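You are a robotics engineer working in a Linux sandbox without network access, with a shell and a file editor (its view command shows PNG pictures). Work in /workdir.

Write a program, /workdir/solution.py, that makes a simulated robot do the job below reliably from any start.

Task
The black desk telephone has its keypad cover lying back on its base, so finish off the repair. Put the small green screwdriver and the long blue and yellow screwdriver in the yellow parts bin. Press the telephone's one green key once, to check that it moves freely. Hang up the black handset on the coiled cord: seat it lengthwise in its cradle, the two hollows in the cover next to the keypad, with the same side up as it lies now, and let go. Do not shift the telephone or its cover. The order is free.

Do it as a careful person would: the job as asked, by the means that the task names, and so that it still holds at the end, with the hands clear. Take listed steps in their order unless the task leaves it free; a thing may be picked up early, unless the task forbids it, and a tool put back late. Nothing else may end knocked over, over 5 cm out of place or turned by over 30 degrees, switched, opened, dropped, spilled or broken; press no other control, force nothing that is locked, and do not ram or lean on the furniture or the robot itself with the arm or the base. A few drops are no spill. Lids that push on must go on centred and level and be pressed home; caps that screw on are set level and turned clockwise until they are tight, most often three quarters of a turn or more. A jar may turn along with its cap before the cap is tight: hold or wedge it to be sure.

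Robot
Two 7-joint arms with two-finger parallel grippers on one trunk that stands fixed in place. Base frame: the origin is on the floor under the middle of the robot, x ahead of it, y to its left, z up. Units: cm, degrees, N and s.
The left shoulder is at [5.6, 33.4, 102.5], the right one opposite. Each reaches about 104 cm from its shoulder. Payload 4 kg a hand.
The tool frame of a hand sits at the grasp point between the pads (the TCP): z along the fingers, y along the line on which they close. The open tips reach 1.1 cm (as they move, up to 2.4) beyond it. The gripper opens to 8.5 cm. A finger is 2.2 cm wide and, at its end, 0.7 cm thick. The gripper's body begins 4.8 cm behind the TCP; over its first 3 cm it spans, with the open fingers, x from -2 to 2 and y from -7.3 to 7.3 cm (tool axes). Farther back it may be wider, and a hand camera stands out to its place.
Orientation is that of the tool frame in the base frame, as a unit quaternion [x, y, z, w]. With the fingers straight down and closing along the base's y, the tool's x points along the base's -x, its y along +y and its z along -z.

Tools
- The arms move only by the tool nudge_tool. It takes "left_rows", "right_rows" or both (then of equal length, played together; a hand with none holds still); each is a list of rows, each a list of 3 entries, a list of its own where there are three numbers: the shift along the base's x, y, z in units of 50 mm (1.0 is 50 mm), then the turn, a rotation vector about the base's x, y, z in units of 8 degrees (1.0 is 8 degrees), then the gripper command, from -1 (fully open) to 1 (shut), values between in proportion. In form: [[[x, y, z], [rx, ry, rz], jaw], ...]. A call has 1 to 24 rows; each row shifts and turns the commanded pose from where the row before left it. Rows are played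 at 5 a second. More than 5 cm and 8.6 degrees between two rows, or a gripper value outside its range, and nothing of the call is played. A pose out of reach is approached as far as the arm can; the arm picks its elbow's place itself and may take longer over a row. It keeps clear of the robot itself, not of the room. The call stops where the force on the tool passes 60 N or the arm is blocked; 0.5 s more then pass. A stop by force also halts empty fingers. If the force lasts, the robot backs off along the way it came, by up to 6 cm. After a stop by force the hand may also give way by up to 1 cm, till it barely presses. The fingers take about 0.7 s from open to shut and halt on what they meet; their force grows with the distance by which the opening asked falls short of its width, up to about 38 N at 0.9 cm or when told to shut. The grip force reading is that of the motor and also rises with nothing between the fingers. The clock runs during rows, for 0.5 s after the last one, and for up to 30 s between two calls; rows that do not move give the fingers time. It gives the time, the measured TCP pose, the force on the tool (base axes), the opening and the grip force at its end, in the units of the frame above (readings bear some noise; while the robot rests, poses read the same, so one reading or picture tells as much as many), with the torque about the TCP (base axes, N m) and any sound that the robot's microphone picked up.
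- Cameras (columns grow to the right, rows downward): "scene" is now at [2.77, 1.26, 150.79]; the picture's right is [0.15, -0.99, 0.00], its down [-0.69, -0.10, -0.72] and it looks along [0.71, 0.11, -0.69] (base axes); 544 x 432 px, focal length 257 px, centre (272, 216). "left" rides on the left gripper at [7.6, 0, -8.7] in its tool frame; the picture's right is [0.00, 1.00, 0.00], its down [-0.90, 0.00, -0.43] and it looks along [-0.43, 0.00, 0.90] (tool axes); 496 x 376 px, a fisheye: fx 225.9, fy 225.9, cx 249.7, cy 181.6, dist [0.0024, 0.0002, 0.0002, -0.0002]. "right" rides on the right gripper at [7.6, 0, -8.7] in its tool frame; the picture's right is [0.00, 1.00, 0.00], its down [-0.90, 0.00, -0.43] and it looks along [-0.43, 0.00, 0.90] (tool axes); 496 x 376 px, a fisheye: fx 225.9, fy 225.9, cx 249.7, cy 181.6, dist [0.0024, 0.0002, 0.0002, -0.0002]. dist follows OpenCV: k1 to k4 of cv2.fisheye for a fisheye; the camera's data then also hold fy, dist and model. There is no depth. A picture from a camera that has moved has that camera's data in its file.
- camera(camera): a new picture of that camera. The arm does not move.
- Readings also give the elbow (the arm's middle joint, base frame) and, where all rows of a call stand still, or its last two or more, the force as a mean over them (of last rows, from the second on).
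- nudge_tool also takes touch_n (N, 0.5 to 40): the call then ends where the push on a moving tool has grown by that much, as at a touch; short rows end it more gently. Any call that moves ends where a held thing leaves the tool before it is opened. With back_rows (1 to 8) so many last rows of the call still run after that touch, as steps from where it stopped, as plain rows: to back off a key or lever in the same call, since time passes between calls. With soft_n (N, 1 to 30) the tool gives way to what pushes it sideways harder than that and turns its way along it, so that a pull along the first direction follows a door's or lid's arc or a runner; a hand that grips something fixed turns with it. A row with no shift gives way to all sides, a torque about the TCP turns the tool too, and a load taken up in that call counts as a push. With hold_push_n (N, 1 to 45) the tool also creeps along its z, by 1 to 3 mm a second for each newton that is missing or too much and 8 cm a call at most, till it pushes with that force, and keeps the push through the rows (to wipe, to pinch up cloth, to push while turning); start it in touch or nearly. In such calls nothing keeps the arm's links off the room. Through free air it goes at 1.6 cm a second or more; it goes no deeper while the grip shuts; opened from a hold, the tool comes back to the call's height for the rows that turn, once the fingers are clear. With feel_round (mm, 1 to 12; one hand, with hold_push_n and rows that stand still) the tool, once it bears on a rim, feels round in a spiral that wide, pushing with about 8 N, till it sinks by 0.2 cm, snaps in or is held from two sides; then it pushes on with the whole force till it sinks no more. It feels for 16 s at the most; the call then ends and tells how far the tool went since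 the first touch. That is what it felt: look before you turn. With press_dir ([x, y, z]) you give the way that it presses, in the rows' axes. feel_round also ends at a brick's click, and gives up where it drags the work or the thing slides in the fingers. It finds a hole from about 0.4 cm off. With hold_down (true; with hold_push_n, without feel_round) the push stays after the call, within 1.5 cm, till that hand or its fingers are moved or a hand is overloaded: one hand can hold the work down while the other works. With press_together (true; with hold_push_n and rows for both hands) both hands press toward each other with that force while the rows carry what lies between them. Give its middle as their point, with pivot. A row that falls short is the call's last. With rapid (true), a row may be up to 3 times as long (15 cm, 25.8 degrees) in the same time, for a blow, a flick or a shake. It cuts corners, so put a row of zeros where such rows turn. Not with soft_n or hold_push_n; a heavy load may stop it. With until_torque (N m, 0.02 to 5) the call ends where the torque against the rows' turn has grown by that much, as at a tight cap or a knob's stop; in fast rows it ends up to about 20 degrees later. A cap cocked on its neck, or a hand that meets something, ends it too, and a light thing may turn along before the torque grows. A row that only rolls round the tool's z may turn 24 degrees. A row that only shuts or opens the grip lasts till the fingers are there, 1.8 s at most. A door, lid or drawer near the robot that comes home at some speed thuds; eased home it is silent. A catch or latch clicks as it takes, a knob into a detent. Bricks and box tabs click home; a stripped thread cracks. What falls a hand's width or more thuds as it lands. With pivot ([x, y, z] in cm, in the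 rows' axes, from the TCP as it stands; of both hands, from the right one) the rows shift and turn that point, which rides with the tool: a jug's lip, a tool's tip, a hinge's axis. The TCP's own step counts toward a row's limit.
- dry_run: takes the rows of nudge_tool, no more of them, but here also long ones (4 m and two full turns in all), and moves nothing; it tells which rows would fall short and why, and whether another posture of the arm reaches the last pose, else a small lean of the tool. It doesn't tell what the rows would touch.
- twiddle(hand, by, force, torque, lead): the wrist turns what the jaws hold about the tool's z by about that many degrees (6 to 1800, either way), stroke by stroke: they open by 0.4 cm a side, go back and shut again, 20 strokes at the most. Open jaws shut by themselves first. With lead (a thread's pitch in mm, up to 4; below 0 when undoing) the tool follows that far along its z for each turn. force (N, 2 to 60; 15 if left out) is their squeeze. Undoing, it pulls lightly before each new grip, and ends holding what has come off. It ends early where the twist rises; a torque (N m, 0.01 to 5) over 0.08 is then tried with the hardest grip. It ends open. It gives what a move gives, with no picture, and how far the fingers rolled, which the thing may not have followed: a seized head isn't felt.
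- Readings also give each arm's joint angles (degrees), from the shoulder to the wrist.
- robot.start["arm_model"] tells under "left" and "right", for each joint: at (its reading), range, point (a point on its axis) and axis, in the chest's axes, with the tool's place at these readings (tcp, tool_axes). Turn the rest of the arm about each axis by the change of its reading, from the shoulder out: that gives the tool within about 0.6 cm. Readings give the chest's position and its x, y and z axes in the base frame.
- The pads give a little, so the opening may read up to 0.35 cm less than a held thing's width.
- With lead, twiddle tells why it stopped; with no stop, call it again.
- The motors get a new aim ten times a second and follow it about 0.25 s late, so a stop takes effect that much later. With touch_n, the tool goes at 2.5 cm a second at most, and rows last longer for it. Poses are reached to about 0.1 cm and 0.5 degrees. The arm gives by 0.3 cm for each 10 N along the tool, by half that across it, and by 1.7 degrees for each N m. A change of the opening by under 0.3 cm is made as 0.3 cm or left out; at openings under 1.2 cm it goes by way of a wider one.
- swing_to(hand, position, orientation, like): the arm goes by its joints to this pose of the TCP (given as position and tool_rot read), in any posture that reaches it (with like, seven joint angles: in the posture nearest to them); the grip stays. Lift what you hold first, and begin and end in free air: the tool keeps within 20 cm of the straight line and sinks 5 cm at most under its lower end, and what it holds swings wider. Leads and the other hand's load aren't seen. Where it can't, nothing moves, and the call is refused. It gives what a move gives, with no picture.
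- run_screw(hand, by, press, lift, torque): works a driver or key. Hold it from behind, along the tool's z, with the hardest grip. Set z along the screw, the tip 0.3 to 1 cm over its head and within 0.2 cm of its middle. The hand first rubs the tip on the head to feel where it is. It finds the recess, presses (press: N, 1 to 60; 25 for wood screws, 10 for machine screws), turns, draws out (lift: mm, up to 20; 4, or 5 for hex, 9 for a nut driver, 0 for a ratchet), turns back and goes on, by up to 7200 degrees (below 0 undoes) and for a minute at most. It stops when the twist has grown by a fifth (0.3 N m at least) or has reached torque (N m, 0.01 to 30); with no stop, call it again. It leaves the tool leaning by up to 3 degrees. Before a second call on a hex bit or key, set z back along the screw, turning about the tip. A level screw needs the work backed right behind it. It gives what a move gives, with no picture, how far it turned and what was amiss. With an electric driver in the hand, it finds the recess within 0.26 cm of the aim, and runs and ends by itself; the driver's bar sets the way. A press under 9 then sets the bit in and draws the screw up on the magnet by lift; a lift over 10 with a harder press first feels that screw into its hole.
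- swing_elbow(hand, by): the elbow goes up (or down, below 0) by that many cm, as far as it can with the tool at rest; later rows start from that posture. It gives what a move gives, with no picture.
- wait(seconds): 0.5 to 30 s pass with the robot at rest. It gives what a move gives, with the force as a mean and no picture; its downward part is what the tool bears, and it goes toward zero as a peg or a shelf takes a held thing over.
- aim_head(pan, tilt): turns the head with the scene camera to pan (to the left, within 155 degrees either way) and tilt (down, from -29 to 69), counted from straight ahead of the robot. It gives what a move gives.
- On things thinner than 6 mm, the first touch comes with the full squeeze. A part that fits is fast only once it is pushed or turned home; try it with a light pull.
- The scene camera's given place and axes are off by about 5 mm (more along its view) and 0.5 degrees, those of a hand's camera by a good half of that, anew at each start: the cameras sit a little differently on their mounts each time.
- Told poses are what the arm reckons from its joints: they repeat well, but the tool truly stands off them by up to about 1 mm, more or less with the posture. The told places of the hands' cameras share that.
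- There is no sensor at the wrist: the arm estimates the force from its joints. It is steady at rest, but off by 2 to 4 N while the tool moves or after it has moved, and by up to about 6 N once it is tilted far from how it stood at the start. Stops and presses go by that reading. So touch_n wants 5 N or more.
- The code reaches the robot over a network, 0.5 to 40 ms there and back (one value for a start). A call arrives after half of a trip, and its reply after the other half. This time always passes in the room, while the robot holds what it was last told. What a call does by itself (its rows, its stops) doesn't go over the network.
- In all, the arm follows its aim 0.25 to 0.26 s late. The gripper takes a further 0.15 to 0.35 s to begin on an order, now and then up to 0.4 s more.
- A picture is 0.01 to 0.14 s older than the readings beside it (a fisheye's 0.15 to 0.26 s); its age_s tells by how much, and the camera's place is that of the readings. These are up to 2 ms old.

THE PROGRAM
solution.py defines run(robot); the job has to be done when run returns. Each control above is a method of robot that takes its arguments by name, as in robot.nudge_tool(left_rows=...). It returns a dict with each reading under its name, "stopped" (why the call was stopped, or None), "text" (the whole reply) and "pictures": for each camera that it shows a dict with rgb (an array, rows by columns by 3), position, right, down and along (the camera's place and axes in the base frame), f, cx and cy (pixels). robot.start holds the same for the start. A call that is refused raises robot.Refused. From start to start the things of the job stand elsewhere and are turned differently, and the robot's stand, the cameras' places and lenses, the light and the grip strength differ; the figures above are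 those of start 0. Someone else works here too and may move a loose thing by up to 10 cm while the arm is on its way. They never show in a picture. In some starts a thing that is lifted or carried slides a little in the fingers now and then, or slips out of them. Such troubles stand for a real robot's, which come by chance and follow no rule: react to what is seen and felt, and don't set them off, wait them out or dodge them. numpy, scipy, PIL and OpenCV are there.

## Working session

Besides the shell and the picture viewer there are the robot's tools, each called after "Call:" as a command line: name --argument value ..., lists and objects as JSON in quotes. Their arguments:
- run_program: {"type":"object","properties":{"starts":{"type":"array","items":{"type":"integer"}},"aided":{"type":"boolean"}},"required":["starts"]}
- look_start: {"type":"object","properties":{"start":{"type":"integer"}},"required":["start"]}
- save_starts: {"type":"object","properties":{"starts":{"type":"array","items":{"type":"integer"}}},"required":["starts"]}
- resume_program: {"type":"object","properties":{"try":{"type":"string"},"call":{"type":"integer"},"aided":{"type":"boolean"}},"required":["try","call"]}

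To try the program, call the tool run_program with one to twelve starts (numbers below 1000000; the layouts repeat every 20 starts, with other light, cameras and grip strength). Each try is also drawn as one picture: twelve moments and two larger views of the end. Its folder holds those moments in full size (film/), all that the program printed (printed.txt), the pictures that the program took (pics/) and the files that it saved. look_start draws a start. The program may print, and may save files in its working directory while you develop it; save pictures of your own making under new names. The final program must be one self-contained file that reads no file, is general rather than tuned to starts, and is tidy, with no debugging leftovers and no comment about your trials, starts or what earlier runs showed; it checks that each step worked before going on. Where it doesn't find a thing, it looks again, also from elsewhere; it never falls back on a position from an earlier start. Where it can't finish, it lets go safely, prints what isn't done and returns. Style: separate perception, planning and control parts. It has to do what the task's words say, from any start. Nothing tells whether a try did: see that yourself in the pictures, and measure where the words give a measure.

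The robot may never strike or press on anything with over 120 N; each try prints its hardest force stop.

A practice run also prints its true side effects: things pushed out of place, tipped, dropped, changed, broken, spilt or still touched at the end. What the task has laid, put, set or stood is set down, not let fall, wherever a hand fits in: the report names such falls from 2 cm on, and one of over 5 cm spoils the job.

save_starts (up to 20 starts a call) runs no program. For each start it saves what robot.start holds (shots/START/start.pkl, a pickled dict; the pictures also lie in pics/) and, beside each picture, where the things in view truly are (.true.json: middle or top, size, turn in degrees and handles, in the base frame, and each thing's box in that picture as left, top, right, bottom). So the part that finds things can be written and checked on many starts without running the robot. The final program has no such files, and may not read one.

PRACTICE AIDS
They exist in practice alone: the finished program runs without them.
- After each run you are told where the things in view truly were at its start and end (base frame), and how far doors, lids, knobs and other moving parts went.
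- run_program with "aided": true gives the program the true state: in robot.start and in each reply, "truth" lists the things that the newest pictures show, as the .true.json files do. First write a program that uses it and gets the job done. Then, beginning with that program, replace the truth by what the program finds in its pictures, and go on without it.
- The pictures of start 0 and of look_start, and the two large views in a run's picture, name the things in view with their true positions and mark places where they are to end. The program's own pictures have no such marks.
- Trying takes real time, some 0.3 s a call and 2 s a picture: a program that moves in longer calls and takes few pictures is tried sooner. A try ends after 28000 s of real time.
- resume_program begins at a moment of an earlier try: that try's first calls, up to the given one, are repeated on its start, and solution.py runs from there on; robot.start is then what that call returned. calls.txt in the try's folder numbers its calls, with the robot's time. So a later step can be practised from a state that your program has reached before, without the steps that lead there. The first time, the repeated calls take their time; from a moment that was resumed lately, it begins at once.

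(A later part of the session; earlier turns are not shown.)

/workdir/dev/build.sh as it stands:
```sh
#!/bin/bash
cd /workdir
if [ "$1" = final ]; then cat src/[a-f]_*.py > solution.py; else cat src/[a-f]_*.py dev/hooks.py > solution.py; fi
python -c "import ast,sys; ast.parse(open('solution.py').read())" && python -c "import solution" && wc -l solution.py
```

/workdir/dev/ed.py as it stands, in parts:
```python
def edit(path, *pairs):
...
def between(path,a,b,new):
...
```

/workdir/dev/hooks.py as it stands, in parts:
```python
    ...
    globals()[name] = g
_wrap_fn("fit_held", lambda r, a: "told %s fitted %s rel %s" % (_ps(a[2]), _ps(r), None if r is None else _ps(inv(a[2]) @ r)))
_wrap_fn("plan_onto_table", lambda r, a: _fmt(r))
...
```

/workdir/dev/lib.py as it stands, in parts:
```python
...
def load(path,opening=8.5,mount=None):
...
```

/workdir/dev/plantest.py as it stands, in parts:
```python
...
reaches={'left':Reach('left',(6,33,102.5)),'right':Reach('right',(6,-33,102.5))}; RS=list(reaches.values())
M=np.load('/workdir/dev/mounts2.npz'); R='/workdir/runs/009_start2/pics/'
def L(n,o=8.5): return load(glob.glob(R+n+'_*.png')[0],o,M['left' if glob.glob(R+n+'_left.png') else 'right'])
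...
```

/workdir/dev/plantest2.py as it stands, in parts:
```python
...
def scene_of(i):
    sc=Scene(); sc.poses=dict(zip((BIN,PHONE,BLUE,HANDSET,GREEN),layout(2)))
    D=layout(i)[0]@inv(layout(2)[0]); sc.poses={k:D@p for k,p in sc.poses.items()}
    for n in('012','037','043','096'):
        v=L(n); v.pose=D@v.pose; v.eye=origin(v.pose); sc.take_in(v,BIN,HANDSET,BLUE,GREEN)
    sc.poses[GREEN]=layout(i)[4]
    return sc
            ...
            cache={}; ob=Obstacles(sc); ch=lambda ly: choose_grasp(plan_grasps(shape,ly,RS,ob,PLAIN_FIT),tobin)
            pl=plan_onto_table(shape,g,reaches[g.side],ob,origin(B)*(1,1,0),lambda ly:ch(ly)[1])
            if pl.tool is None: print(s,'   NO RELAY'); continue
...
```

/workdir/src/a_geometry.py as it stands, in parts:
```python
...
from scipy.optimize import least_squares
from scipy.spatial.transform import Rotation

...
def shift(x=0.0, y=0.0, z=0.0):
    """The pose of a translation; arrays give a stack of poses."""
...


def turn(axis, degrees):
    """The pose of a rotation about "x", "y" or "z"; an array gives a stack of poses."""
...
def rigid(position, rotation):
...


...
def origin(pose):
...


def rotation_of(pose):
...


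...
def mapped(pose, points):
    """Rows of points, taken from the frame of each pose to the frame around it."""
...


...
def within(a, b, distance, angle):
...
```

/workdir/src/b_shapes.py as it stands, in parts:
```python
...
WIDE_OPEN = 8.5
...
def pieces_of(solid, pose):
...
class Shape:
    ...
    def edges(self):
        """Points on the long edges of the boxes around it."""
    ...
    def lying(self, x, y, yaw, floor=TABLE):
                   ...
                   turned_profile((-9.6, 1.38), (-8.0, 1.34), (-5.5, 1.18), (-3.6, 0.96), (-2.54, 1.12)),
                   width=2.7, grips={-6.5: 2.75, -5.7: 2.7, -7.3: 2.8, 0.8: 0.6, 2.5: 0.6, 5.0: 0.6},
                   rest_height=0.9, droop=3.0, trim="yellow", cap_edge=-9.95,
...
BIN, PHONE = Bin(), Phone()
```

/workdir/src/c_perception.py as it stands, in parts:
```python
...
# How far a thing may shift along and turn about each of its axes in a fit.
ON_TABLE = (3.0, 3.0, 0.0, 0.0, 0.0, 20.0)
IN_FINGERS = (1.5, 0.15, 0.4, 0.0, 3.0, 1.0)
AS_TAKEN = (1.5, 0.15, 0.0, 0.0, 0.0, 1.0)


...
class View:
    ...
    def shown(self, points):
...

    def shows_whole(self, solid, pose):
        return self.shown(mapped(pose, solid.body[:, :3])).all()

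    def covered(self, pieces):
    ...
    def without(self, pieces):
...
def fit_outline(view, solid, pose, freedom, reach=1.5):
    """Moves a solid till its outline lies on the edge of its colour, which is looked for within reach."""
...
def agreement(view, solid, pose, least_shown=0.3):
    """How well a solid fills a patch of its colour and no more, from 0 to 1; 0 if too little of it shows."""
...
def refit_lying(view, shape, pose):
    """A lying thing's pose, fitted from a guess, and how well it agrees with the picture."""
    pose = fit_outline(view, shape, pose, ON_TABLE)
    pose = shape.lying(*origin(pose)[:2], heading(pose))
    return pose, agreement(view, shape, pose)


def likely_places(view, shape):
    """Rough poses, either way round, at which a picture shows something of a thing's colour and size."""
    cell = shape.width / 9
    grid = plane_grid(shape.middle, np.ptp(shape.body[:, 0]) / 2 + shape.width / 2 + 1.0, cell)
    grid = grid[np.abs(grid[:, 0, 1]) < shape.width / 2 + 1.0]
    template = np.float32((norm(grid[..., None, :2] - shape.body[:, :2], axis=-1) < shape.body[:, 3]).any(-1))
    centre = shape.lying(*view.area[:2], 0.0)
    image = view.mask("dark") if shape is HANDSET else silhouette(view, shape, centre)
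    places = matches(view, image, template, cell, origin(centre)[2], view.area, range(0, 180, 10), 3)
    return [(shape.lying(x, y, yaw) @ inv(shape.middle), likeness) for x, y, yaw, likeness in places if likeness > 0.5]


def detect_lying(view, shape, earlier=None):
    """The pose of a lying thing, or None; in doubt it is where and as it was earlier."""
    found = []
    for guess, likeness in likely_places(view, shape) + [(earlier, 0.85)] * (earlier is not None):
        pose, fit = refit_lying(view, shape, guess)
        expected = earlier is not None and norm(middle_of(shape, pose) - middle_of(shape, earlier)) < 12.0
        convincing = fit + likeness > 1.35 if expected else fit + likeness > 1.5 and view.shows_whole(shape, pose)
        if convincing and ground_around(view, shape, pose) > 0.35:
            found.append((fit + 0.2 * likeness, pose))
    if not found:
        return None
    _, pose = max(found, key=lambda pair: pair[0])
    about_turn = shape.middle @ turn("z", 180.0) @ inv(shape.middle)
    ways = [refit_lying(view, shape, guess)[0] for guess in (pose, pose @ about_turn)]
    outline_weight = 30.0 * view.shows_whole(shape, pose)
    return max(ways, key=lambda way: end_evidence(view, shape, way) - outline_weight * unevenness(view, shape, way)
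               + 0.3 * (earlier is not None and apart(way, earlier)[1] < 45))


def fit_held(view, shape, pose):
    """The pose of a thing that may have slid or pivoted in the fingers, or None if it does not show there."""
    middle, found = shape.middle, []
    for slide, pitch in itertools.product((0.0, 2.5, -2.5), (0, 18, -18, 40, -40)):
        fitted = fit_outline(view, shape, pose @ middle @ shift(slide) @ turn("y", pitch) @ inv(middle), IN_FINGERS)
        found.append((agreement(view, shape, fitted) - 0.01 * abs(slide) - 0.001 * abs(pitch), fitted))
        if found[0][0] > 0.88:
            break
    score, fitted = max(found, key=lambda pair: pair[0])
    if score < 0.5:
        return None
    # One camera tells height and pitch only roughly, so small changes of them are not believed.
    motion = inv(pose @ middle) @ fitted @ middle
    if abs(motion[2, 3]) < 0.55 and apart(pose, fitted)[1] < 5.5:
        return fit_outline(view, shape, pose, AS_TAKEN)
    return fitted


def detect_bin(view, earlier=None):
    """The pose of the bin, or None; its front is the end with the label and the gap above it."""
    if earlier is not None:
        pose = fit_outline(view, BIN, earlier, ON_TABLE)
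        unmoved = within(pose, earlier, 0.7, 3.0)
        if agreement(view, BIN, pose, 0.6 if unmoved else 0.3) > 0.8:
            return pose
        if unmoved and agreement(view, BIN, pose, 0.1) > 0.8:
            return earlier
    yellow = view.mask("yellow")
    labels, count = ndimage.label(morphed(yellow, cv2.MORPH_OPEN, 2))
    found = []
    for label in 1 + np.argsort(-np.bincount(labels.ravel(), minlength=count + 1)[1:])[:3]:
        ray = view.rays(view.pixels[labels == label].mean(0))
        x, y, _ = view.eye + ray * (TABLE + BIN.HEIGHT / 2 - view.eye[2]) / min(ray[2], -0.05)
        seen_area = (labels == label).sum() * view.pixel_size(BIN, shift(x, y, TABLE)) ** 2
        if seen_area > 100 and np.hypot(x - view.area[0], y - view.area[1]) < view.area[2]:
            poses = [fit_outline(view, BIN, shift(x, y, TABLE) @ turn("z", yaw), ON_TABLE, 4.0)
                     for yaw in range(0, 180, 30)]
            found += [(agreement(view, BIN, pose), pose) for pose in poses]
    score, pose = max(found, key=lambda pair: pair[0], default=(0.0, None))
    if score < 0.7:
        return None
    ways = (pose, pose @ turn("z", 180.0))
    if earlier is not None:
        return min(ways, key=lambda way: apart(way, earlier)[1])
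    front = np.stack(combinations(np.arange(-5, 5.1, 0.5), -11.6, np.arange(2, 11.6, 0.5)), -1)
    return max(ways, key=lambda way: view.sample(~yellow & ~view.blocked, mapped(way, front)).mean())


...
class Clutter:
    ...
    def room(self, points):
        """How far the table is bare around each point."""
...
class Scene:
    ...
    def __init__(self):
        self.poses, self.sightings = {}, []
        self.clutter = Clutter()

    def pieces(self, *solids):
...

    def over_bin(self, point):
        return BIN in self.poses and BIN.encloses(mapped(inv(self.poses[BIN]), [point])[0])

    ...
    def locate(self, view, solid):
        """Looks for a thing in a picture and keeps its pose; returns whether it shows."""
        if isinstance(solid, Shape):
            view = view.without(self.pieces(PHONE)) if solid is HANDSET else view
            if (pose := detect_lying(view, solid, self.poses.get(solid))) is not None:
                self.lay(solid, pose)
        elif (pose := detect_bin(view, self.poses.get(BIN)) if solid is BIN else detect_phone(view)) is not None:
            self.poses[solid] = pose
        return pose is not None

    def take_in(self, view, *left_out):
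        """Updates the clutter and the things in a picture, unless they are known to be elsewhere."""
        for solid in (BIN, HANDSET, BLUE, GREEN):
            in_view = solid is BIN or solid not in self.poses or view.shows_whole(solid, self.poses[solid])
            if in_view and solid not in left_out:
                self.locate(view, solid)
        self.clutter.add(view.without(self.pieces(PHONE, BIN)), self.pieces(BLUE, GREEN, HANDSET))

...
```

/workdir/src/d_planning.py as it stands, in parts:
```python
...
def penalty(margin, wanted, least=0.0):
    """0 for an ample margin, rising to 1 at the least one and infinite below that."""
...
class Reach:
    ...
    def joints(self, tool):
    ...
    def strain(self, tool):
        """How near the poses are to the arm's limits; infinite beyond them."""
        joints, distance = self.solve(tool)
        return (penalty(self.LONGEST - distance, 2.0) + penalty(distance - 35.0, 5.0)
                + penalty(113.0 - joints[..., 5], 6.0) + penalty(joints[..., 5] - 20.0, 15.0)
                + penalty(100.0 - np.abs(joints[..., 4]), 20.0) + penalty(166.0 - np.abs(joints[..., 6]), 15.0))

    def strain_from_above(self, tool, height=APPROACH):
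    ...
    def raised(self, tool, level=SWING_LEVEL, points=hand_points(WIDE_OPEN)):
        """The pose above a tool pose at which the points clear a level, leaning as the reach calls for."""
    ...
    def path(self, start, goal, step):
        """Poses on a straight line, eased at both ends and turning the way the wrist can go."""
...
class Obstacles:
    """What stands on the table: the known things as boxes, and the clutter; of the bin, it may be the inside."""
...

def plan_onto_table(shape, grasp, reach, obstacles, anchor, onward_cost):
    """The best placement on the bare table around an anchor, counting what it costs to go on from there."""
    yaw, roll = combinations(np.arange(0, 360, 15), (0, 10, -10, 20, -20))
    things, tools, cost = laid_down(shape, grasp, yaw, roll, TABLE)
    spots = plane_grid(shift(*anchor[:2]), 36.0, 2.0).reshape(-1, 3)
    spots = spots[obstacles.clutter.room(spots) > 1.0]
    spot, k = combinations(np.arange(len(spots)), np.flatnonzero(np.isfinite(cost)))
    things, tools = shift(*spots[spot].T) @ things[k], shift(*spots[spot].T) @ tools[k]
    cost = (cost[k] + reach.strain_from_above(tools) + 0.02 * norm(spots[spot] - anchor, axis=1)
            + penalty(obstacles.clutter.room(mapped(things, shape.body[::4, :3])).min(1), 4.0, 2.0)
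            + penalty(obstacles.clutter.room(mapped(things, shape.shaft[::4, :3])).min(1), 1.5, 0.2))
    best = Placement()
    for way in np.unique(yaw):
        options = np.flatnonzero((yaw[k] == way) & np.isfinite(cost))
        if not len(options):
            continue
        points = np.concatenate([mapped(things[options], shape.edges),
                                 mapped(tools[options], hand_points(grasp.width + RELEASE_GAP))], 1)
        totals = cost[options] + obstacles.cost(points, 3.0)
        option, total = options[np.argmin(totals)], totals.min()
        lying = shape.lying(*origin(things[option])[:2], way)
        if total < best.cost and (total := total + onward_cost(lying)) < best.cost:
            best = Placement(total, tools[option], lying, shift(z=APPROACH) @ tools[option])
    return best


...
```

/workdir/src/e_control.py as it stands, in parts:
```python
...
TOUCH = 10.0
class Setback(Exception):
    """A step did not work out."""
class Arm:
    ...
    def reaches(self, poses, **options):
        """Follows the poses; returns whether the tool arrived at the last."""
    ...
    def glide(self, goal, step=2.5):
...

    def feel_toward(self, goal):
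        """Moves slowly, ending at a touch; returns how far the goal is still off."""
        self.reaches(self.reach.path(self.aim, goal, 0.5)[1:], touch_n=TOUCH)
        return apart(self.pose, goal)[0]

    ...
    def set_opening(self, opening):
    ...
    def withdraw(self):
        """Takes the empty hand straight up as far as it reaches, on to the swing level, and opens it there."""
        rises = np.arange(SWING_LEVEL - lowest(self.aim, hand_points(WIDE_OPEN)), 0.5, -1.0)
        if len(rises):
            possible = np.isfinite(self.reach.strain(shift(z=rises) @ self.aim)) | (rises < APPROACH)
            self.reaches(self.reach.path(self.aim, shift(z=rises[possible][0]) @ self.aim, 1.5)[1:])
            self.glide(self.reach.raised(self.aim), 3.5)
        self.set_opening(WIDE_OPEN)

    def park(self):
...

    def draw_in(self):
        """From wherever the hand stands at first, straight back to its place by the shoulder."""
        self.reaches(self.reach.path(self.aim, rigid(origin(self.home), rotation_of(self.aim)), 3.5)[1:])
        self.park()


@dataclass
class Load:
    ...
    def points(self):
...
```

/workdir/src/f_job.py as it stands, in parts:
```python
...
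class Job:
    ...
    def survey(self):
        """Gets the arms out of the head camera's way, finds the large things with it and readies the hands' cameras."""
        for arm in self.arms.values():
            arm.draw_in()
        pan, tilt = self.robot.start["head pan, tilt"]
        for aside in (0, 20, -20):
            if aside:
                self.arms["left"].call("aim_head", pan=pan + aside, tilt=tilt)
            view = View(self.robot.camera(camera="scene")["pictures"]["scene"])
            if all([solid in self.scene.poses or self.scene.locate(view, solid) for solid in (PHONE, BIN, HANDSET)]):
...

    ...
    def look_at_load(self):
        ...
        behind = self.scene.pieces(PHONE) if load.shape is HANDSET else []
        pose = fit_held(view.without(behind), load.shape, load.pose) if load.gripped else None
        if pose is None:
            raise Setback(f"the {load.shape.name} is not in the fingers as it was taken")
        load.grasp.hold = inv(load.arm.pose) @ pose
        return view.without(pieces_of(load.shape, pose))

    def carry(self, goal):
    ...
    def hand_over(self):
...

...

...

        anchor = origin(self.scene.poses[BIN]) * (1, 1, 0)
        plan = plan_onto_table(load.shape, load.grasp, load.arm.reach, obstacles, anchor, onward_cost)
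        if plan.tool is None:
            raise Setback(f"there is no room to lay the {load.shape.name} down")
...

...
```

```bash
cd /workdir/dev && cat > /tmp/e1.py <<'E'
import sys; sys.path.insert(0,'/workdir/dev')
from ed import *
edit('a_geometry.py',("from scipy.spatial.transform import Rotation","from scipy.spatial import Delaunay\nfrom scipy.spatial.transform import Rotation"))
edit('b_shapes.py',("grips={-6.5: 2.75, -5.7: 2.7, -7.3: 2.8, 0.8: 0.6, 2.5: 0.6, 5.0: 0.6}","grips={-5.7: 2.7, -3.6: 2.3, -6.5: 2.75, -7.3: 2.8, 0.8: 0.6, 2.5: 0.6, 5.0: 0.6}"))
edit('c_perception.py',
("""ON_TABLE = (3.0, 3.0, 0.0, 0.0, 0.0, 20.0)
IN_FINGERS = (1.5, 0.15, 0.4, 0.0, 3.0, 1.0)
AS_TAKEN = (1.5, 0.15, 0.0, 0.0, 0.0, 1.0)
""","""ON_TABLE = (3.0, 3.0, 0.0, 0.0, 0.0, 20.0)
UNTURNED = (3.0, 3.0, 0.0, 0.0, 0.0, 0.0)
IN_FINGERS = (1.5, 0.15, 0.0, 0.0, 0.0, 2.0)
"""),
("""    def shows_whole(self, solid, pose):
        return self.shown(mapped(pose, solid.body[:, :3])).all()
""","""    def shows(self, solid, pose, share=1.0):
        return self.shown(mapped(pose, solid.body[:, :3])).mean() >= share
"""),
("""    pose = fit_outline(view, shape, pose, ON_TABLE)
    pose = shape.lying""","""    pose = fit_outline(view, shape, pose, ON_TABLE if view.shows(shape, pose, 0.75) else UNTURNED)
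    pose = shape.lying"""),
("""    return [(shape.lying(x, y, yaw) @ inv(shape.middle), likeness) for x, y, yaw, likeness in places if likeness > 0.5]
""","""    places = [(shape.lying(x, y, yaw) @ inv(shape.middle), likeness) for x, y, yaw, likeness in places]
    return [(pose, likeness) for pose, likeness in places if likeness > 0.5 and view.shows(shape, pose, 0.75)]
"""),
("fit + likeness > 1.5 and view.shows_whole(shape, pose)","fit + likeness > 1.5 and view.shows(shape, pose)"),
("30.0 * view.shows_whole(shape, pose)","30.0 * view.shows(shape, pose)"),
("view.shows_whole(solid, self.poses[solid])","view.shows(solid, self.poses[solid])"),
("""        self.poses, self.sightings = {}, []
""","""        self.poses, self.sightings, self.footprints = {}, [], []
"""),
("""    def over_bin(self, point):""","""    def over_table(self, points):
        \"\"\"Which points lie between places where things were seen, and so surely within the table's edges.\"\"\"
        return Delaunay(np.vstack(self.footprints)[:, :2]).find_simplex(points[..., :2]) >= 0

    def over_bin(self, point):"""),
("""            self.poses[solid] = pose
        return pose is not None
""","""            self.poses[solid] = pose
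        if pose is not None:
            self.footprints += self.pieces(solid)
        return pose is not None
"""))
between('c_perception.py','def fit_held','def detect_bin','''def fit_held(view, shape, pose, grip):
    """The pose of a thing that may have slid or pivoted about its grip, and how well that agrees with the picture.

    One camera tells a pivoting only roughly, so it has to explain the picture much better.
    """
    found = []
    for slide, pitch in itertools.product((0.0, 2.5, -2.5), (0, 15, -15, 30, -30, 50, -50)):
        fitted = fit_outline(view, shape, pose @ shift(grip) @ turn("y", pitch) @ shift(slide - grip), IN_FINGERS)
        doubt = 0.02 * abs(slide) + 0.03 * np.sqrt(abs(pitch))
        found.append((fitted, agreement(view, shape, fitted) - doubt))
        if found[0][1] > 0.8:
            break
    return max(found, key=lambda pair: pair[1])


''')
edit('d_planning.py',
("""        return (penalty(self.LONGEST - distance, 2.0) + penalty(distance - 35.0, 5.0)
""","""        inward = joints[..., 0] * (1 if self.side == "right" else -1)
        return (penalty(self.LONGEST - distance, 2.0) + penalty(distance - 35.0, 5.0) + penalty(58.0 - inward, 8.0)
"""),
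("""def plan_onto_table(shape, grasp, reach, obstacles, anchor, onward_cost):
    \"\"\"The best placement on the bare table around an anchor, counting what it costs to go on from there.\"\"\"
""","""def plan_onto_table(scene, shape, grasp, reach, onward_cost):
    \"\"\"The best placement on the bare table near the bin, counting what it costs to go on from there.\"\"\"
    obstacles, anchor = Obstacles(scene), origin(scene.poses[BIN]) * (1, 1, 0)
"""),
("""    spots = spots[obstacles.clutter.room(spots) > 1.0]
""","""    spots = spots[(scene.clutter.room(spots) > 1.0) & scene.over_table(spots)]
"""),
("""    cost = (cost[k] + reach.strain_from_above(tools) + 0.02 * norm(spots[spot] - anchor, axis=1)
            + penalty(obstacles.clutter.room(mapped(things, shape.body[::4, :3])).min(1), 4.0, 2.0)
            + penalty(obstacles.clutter.room(mapped(things, shape.shaft[::4, :3])).min(1), 1.5, 0.2))
""","""    handles, shafts = mapped(things, shape.body[::4, :3]), mapped(things, shape.shaft[::4, :3])
    cost = (cost[k] + reach.strain_from_above(tools) + 0.02 * norm(spots[spot] - anchor, axis=1)
            + penalty((scene.clutter.room(handles) * scene.over_table(handles)).min(1), 4.0, 2.0)
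            + penalty(scene.clutter.room(shafts).min(1), 1.5, 0.2))
"""))
edit('e_control.py',
("""            self.reaches(self.reach.path(self.aim, shift(z=rises[possible][0]) @ self.aim, 1.5)[1:])
            self.glide(self.reach.raised(self.aim), 3.5)
        self.set_opening(WIDE_OPEN)
""","""            self.head_for(shift(z=rises[possible][0]) @ self.aim, 1.5)
            if not self.head_for(self.reach.raised(self.aim), 3.5):
                self.draw_in()
        self.set_opening(WIDE_OPEN)

    def draw_in(self):
        \"\"\"Takes the hand straight back to its place by the shoulder, without turning it.\"\"\"
        self.head_for(rigid(origin(self.home), rotation_of(self.aim)), 3.5)
"""),
("""
    def draw_in(self):
        \"\"\"From wherever the hand stands at first, straight back to its place by the shoulder.\"\"\"
        self.reaches(self.reach.path(self.aim, rigid(origin(self.home), rotation_of(self.aim)), 3.5)[1:])
        self.park()
""",""),
("""    def feel_toward(self, goal):
        \"\"\"Moves slowly, ending at a touch; returns how far the goal is still off.\"\"\"
        self.reaches(self.reach.path(self.aim, goal, 0.5)[1:], touch_n=TOUCH)
""","""    def head_for(self, goal, step, **options):
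        \"\"\"Goes straight toward a goal as far as it can; returns whether it arrived.\"\"\"
        return within(self.aim, goal, 0.02, 0.1) or self.reaches(self.reach.path(self.aim, goal, step)[1:], **options)

    def feel_toward(self, goal):
        \"\"\"Moves slowly, ending at a touch; returns how far the goal is still off.\"\"\"
        self.head_for(goal, 0.5, touch_n=TOUCH)
"""))
edit('f_job.py',
("""            arm.draw_in()
""","""            arm.draw_in()
            arm.park()
"""),
("""        pose = fit_held(view.without(behind), load.shape, load.pose) if load.gripped else None
        if pose is None:
            raise Setback(f"the {load.shape.name} is not in the fingers as it was taken")
        load.grasp.hold = inv(load.arm.pose) @ pose
        return view.without(pieces_of(load.shape, pose))
""","""        pose, fit = fit_held(view.without(behind), load.shape, load.pose, load.grasp.style[1])
        if not load.gripped or fit < 0.25:
            raise Setback(f"the {load.shape.name} is not in the fingers as it was taken")
        if fit > 0.55:
            load.grasp.hold = inv(load.arm.pose) @ pose
        return view.without(pieces_of(load.shape, load.pose))
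"""),
("""        anchor = origin(self.scene.poses[BIN]) * (1, 1, 0)
        plan = plan_onto_table(load.shape, load.grasp, load.arm.reach, obstacles, anchor, onward_cost)
""","""        plan = plan_onto_table(self.scene, load.shape, load.grasp, load.arm.reach, onward_cost)
"""))
E
python /tmp/e1.py && sed -i 's/"told %s fitted %s rel %s" % (_ps(a\[2\]), _ps(r), None if r is None else _ps(inv(a\[2\]) @ r))/"told %s fitted %s rel %s fit %.2f" % (_ps(a[2]), _ps(r[0]), _ps(inv(a[2]) @ r[0]), r[1])/' hooks.py && grep -n fit_held hooks.py
sed -i 's/pl=plan_onto_table(shape,g,reaches\[g.side\],ob,origin(B)\*(1,1,0),lambda ly:ch(ly)\[1\])/pl=plan_onto_table(sc,shape,g,reaches[g.side],lambda ly:ch(ly)[1])/; s/    sc.poses\[GREEN\]=layout(i)\[4\]/    sc.poses[GREEN]=layout(i)[4]; sc.footprints=sc.pieces(*sc.poses)/' plantest2.py && python plantest2.py
```

```text
61:_wrap_fn("fit_held", lambda r, a: "told %s fitted %s rel %s fit %.2f" % (_ps(a[2]), _ps(r[0]), _ps(inv(a[2]) @ r[0]), r[1]))
0
   blue ('right', -5.7, 0, -30) open 3.5 cost 2.23 + inf 1.2s | relay 4.68 [ 18. -10.] -135 ('left', -5.7, 180, 18) 0.15 1.33 1.9s | bin [ 0.8 -0.3  1.6] -60
   gree ('left', -1.2, 0, 6) open 3.0 cost 1.48 + 0.30 1.2s | bin [-2.5 -3.9  1.4] 128
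   handset ('left', 0.0, 0, 18) 7.0 0.14 0.63 0.1s
1
   blue ('right', -7.3, 180, 18) open 4.2 cost 1.13 + inf 1.4s | relay 2.23 [ 13. -13.] -120 ('left', -5.7, 0, 0) 0.00 1.32 3.0s | bin [0.3 0.4 1.4] 64
   gree ('left', -1.2, 0, 12) open 7.2 cost 3.19 + 0.54 0.9s | bin [-2.5  3.   1.1] 128
   handset ('left', 0.0, 0, 18) 7.0 0.14 0.63 0.1s
2
   blue ('right', -5.7, 0, 0) open 4.1 cost 0.64 + 1.64 1.4s | bin [0.4 0.3 1.6] 64
   gree ('left', -2.2, 180, 0) open 3.0 cost 0.47 + 0.55 1.5s | bin [-0.7  4.9  1.6] 56
   handset ('left', 0.0, 0, 6) 7.0 0.08 1.99 0.1s
3
   blue ('right', -6.5, 180, 30) open 4.2 cost 1.96 + 1.29 1.2s | bin [-0.8 -0.3  1.3] -120
   gree ('right', -4.2, 0, 12) open 3.0 cost 0.70 + 0.78 1.4s | bin [-2.7  0.6  1.2] 124
   handset ('right', 0.0, 0, 12) 7.0 0.06 0.91 0.1s
4
   blue ('right', -5.7, 180, 24) open 3.5 cost 1.76 + inf 1.0s | relay 3.82 [ 13. -10.] -135 ('left', -3.6, 180, 6) 0.26 1.07 1.0s | bin [-0.   0.4  1.7] 120
   gree ('left', -4.2, 0, 12) open 3.0 cost 1.51 + 0.70 1.1s | bin [-2.8  2.8  1.1] 124
   handset ('left', 0.0, 0, 18) 7.0 0.14 0.63 0.1s
5
   blue ('right', -3.6, 180, 30) open 3.1 cost 2.73 + 1.10 1.1s | bin [-0.7 -0.3  1.3] -120
   gree ('left', -2.2, 0, 6) open 8.5 cost 2.14 + 0.43 0.5s | bin [ 2.4 -2.6  1.2] 52
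   handset ('left', 0.0, 0, 18) 7.0 0.15 0.63 0.1s
6
   blue ('right', -6.5, 180, 30) open 4.2 cost 1.96 + 1.29 1.2s | bin [-0.8 -0.3  1.3] -120
   gree ('left', -2.2, 0, 0) open 3.0 cost 0.47 + 0.47 1.1s | bin [ 2.5 -4.   1.4] 56
   handset ('left', 0.0, 0, 18) 7.0 0.16 1.41 0.1s
7
   blue ('right', -5.7, 180, 24) open 3.5 cost 1.76 + inf 0.9s | relay 4.84 [ 14. -11.] -120 ('left', -3.6, 180, 6) 0.26 1.07 1.3s | bin [-0.   0.4  1.7] 120
   gree ('left', -2.2, 180, 12) open 3.0 cost 0.76 + 0.27 1.2s | bin [1.1 4.7 1.4] 128
   handset ('left', 0.0, 0, 18) 7.0 0.14 0.63 0.1s
8
   blue ('right', -5.7, 0, 0) open 4.1 cost 0.64 + 1.64 1.3s | bin [0.4 0.3 1.6] 64
   gree ('left', -2.2, 180, 0) open 3.0 cost 0.47 + 0.55 2.5s | bin [-0.7  4.9  1.6] 56
   handset ('left', 0.0, 0, 6) 7.0 0.08 1.99 0.1s
9
   blue ('right', -6.5, 180, 30) open 4.2 cost 1.96 + 1.29 1.3s | bin [-0.8 -0.3  1.3] -120
   gree ('left', -2.2, 0, 6) open 3.0 cost 0.60 + 0.40 1.2s | bin [ 2.4 -2.6  1.2] 52
   handset ('left', 0.0, 0, 18) 7.0 0.15 0.77 0.1s
10
   blue ('right', -3.6, 180, 36) open 3.1 cost 3.26 + 1.08 1.2s | bin [-0.8 -0.3  1.5] -120
   gree ('left', -1.2, 0, 12) open 4.8 cost 2.02 + 0.29 0.9s | bin [ 2.4 -2.6  1.2] 52
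   handset ('left', 0.0, 0, 18) 7.0 0.14 0.63 0.1s
11
   blue ('right', -3.6, 0, 6) open 3.7 cost 0.97 + 0.74 1.3s | bin [ 0.2 -0.   1.6] 60
   gree ('left', -2.2, 180, 6) open 3.0 cost 0.60 + 0.34 1.8s | bin [-0.9  5.2  1.6] 52
   handset ('left', 0.0, 0, 0) 7.0 0.01 1.62 0.1s
12
   blue ('right', -6.5, 180, 30) open 4.2 cost 1.96 + 1.29 1.4s | bin [-0.8 -0.3  1.3] -120
   gree ('left', -2.2, 180, 0) open 3.0 cost 0.47 + 0.43 1.3s | bin [ 0.7 -4.9  1.6] -124
   handset ('left', 0.0, 0, 18) 7.0 0.16 1.41 0.1s
13
   blue ('right', -3.6, 180, 30) open 3.1 cost 2.73 + 1.10 1.2s | bin [-0.7 -0.3  1.3] -120
   gree ('left', -2.2, 0, 0) open 3.0 cost 0.47 + 0.47 0.9s | bin [ 2.5 -4.   1.4] 56
   handset ('left', 0.0, 0, 18) 7.0 0.15 0.63 0.1s
14
   blue ('right', -6.5, 180, 30) open 4.2 cost 1.96 + 1.29 1.5s | bin [-0.8 -0.3  1.3] -120
   gree ('left', -2.2, 180, 6) open 3.0 cost 0.60 + 0.34 0.9s | bin [ 0.9 -5.2  1.6] -128
   handset ('left', 0.0, 0, 18) 7.0 0.16 1.41 0.1s
15
   blue ('right', -3.6, 180, 36) open 3.1 cost 3.23 + 1.06 1.1s | bin [-0.8 -0.3  1.5] -120
   gree ('left', -3.2, 180, 6) open 3.0 cost 0.59 + 0.32 0.7s | bin [ 0.3 -5.2  1.6] -128
   handset ('left', 0.0, 0, 18) 7.0 0.14 0.63 0.1s
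16
   blue ('right', -3.6, 180, 30) open 3.1 cost 2.73 + 1.10 1.9s | bin [-0.7 -0.3  1.3] -120
   gree ('left', -3.2, 180, 6) open 3.0 cost 0.58 + 0.33 1.9s | bin [ 0.3 -5.2  1.6] -128
   handset ('left', 0.0, 0, 18) 7.0 0.15 0.63 0.1s
17
   blue ('right', -6.5, 180, 30) open 4.2 cost 1.96 + 1.29 1.4s | bin [-0.8 -0.3  1.3] -120
   gree ('right', -3.2, 180, 18) open 3.0 cost 0.88 + 0.03 0.7s | bin [-0.1 -5.4  1.1] -136
   handset ('left', 0.0, 0, 18) 7.0 0.16 1.41 0.1s
18
   blue ('right', -5.7, 0, 0) open 4.1 cost 0.64 + 1.64 1.3s | bin [0.4 0.3 1.6] 64
   gree ('left', -2.2, 180, 0) open 3.0 cost 0.47 + 0.55 5.4s | bin [-0.7  4.9  1.6] 56
   handset ('left', 0.0, 0, 6) 7.0 0.08 1.99 0.1s
19
   blue ('right', -7.3, 180, 18) open 4.2 cost 1.13 + inf 1.3s | relay 3.95 [28. -8.] -30 ('left', -3.6, 0, 12) 0.53 1.04 3.2s | bin [0.1 0.7 2.1] 60
   gree ('left', -4.2, 180, 18) open 3.0 cost 0.85 + 0.21 3.1s | bin [-0.7  2.6  1.2] 148
   handset ('left', 0.0, 0, 18) 7.0 0.14 0.63 0.1s
```

```bash
cd /workdir && dev/build.sh
```

```text
1851 solution.py
```

Call:
run_program --starts '[20,24,30,39]' --aided true

```text
start 20: the program ran to its end; ended at 372 s after 185 calls; force stops 0; side effects: none; picture: runs/019_start20/film.png
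truly, at the start (base frame, cm): green screwdriver middle [78.2, 17.9, 75.6], turned 23.0 degrees; parts bin middle [71.1, 32.9, 81.2], turned -45.0 degrees; blue screwdriver middle [80.1, -7.6, 75.9], turned -141.0 degrees; telephone handset middle [51.4, 17.6, 77.0], turned 166.0 degrees; handset cradle top [64.0, 0.7, 77.7], turned -45.0 degrees; strip of black tape middle [44.7, 5.0, 75.0], turned -45.0 degrees; coiled cord middle [56.9, 21.1, 75.5]; telephone cover middle [68.5, -2.2, 78.0], turned -45.0 degrees; telephone base middle [70.2, -0.7, 76.7], turned -46.0 degrees
truly, at the end (base frame, cm): green screwdriver middle [70.1, 28.1, 76.0], turned 8.0 degrees; parts bin middle [71.1, 32.9, 81.2], turned -45.0 degrees; blue screwdriver middle [70.7, 33.9, 76.3], turned -164.0 degrees; speaker key middle [68.3, -11.3, 78.2], slid to -0.0 (shut 0.0, open 0.2); telephone handset middle [63.8, 0.4, 79.7], turned -45.0 degrees; handset cradle top [63.9, 0.8, 77.7], turned -45.0 degrees
truly, parts that move: multimeter dial turns from 0 (shut) to 90 (open) degrees: -0 at the start, -0 to -0 on the way, -0 at the end; glue gun trigger slides from 0 (shut) to 11 (open) mm: -0 at the start, -0 to -0 on the way, -0 at the end; speaker key slides from 0 (shut) to 2 (open) mm: -0 at the start, -0 to 1.5 on the way, -0 at the end; two key slides from 0 (shut) to 2 (open) mm: -0 at the start, -0 to -0 on the way, -0 at the end; hold key slides from 0 (shut) to 2 (open) mm: -0 at the start, -0 to -0 on the way, -0 at the end; one key slides from 0 (shut) to 2 (open) mm: -0 at the start, -0 to -0 on the way, -0 at the end; mute key slides from 0 (shut) to 2 (open) mm: -0 at the start, -0 to -0 on the way, -0 at the end; memory one key slides from 0 (shut) to 2 (open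) mm: -0 at the start, -0 to -0 on the way, -0 at the end
Done.
cpu 53 s

start 24: the program ran to its end; ended at 508 s after 236 calls; force stops 0; side effects: none; picture: runs/019_start24/film.png
truly, at the start (base frame, cm): green screwdriver middle [61.1, 13.7, 75.6], turned -131.0 degrees; parts bin middle [67.5, 36.4, 81.2], turned -45.0 degrees; blue screwdriver middle [76.6, -4.1, 75.9], turned -141.0 degrees; telephone handset middle [47.8, 21.2, 77.0], turned 166.0 degrees; handset cradle top [60.4, 4.3, 77.7], turned -45.0 degrees; telephone cover middle [65.0, 1.4, 78.0], turned -45.0 degrees; strip of black tape middle [41.2, 8.6, 75.0], turned -45.0 degrees; coiled cord middle [53.4, 24.6, 75.5]
truly, at the end (base frame, cm): green screwdriver middle [71.0, 41.1, 76.0], turned 74.0 degrees; parts bin middle [67.5, 36.4, 81.2], turned -45.0 degrees; blue screwdriver middle [67.6, 37.5, 76.3], turned 76.0 degrees; speaker key middle [64.8, -7.8, 78.2], slid to -0.0 (shut 0.0, open 0.2); telephone handset middle [60.3, 4.0, 79.7], turned -45.0 degrees; handset cradle top [60.4, 4.3, 77.7], turned -45.0 degrees
truly, parts that move: multimeter dial turns from 0 (shut) to 90 (open) degrees: -0 at the start, -0 to -0 on the way, -0 at the end; glue gun trigger slides from 0 (shut) to 11 (open) mm: -0 at the start, -0 to -0 on the way, -0 at the end; speaker key slides from 0 (shut) to 2 (open) mm: -0 at the start, -0 to 1.5 on the way, -0 at the end; one key slides from 0 (shut) to 2 (open) mm: -0 at the start, -0 to -0 on the way, -0 at the end; two key slides from 0 (shut) to 2 (open) mm: -0 at the start, -0 to -0 on the way, -0 at the end; mute key slides from 0 (shut) to 2 (open) mm: -0 at the start, -0 to -0 on the way, -0 at the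 end; four key slides from 0 (shut) to 2 (open) mm: -0 at the start, -0 to -0 on the way, -0 at the end; hold key slides from 0 (shut) to 2 (open) mm: -0 at the start, -0 to -0 on the way, -0 at the end
Could not put the green screwdriver in the bin: it slipped out of the fingers
Could not put the green screwdriver in the bin: it slipped out of the fingers
Done.
cpu 78 s

start 30: the program ran to its end; ended at 337 s after 160 calls; force stops 0; side effects: smartphone was pushed out of place; picture: runs/019_start30/film.png
truly, at the start (base frame, cm): green screwdriver middle [78.4, 11.3, 75.6], turned 16.0 degrees; parts bin middle [71.1, 25.8, 81.2], turned -45.0 degrees; blue screwdriver middle [80.2, -14.7, 75.9], turned -141.0 degrees; telephone handset middle [51.4, 10.6, 77.0], turned 166.0 degrees; handset cradle top [64.0, -6.3, 77.7], turned -45.0 degrees
truly, at the end (base frame, cm): green screwdriver middle [67.5, 26.0, 76.0], turned 83.0 degrees; parts bin middle [71.1, 25.8, 81.3], turned -45.0 degrees; blue screwdriver middle [71.0, 25.0, 76.3], turned -102.0 degrees; speaker key middle [68.0, -18.2, 78.2], slid to -0.0 (shut 0.0, open 0.2); telephone handset middle [63.7, -6.7, 79.7], turned -45.0 degrees; handset cradle top [63.8, -6.1, 77.7], turned -46.0 degrees
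truly, parts that move: speaker key slides from 0 (shut) to 2 (open) mm: -0 at the start, -0 to 1.5 on the way, -0 at the end; volume key slides from 0 (shut) to 2 (open) mm: -0 at the start, -0 to -0 on the way, -0 at the end; mute key slides from 0 (shut) to 2 (open) mm: -0 at the start, -0 to -0 on the way, -0 at the end; exit key slides from 0 (shut) to 2 (open) mm: -0 at the start, -0 to -0 on the way, -0 at the end; hold key slides from 0 (shut) to 2 (open) mm: -0 at the start, -0 to -0 on the way, -0 at the end; one key slides from 0 (shut) to 2 (open) mm: -0 at the start, -0 to -0 on the way, -0 at the end; delete key slides from 0 (shut) to 2 (open) mm: -0 at the start, -0 to -0 on the way, -0 at the end; memory one key slides from 0 (shut) to 2 (open) mm: -0 at the start, -0 to -0 on the way, -0 at the end
Done.
cpu 43 s

start 39: the program ran to its end; ended at 397 s after 186 calls; force stops 0; side effects: none; picture: runs/019_start39/film.png
truly, at the start (base frame, cm): green screwdriver middle [70.3, 15.9, 75.6], turned 83.0 degrees; parts bin middle [64.0, 32.9, 81.2], turned -45.0 degrees; blue screwdriver middle [73.1, -7.6, 75.9], turned -141.0 degrees; telephone handset middle [44.3, 17.6, 77.0], turned 166.0 degrees; handset cradle top [56.9, 0.8, 77.7], turned -45.0 degrees; coiled cord middle [49.8, 21.1, 75.5]; hook switch middle [61.8, 5.7, 78.6], slid to -0.0 (shut 0.0, open 0.6); strip of black tape middle [37.7, 5.1, 75.0], turned -45.0 degrees; star key middle [56.3, -6.4, 78.2], slid to -0.0 (shut 0.0, open 0.2)
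truly, at the end (base frame, cm): green screwdriver middle [67.0, 35.1, 77.4], turned 84.0 degrees; parts bin middle [64.0, 32.9, 81.2], turned -45.0 degrees; blue screwdriver middle [64.8, 33.6, 76.3], turned 15.0 degrees; speaker key middle [61.2, -11.3, 78.2], slid to -0.0 (shut 0.0, open 0.2); telephone handset middle [56.9, 0.5, 79.7], turned -45.0 degrees; handset cradle top [56.9, 0.8, 77.7], turned -45.0 degrees
truly, parts that move: hook switch slides from 0 (shut) to 6 (open) mm: -0 at the start, -0 to -0 on the way, -0 at the end; star key slides from 0 (shut) to 2 (open) mm: -0 at the start, -0 to -0 on the way, -0 at the end; one key slides from 0 (shut) to 2 (open) mm: -0 at the start, -0 to -0 on the way, -0 at the end; two key slides from 0 (shut) to 2 (open) mm: -0 at the start, -0 to -0 on the way, -0 at the end; four key slides from 0 (shut) to 2 (open) mm: -0 at the start, -0 to -0 on the way, -0 at the end; five key slides from 0 (shut) to 2 (open) mm: -0 at the start, -0 to -0 on the way, -0 at the end; three key slides from 0 (shut) to 2 (open) mm: -0 at the start, -0 to -0 on the way, -0 at the end; six key slides from 0 (shut) to 2 (open) mm: -0 at the start, -0 to -0 on the way, -0 at the end
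Done.
cpu 62 s
```

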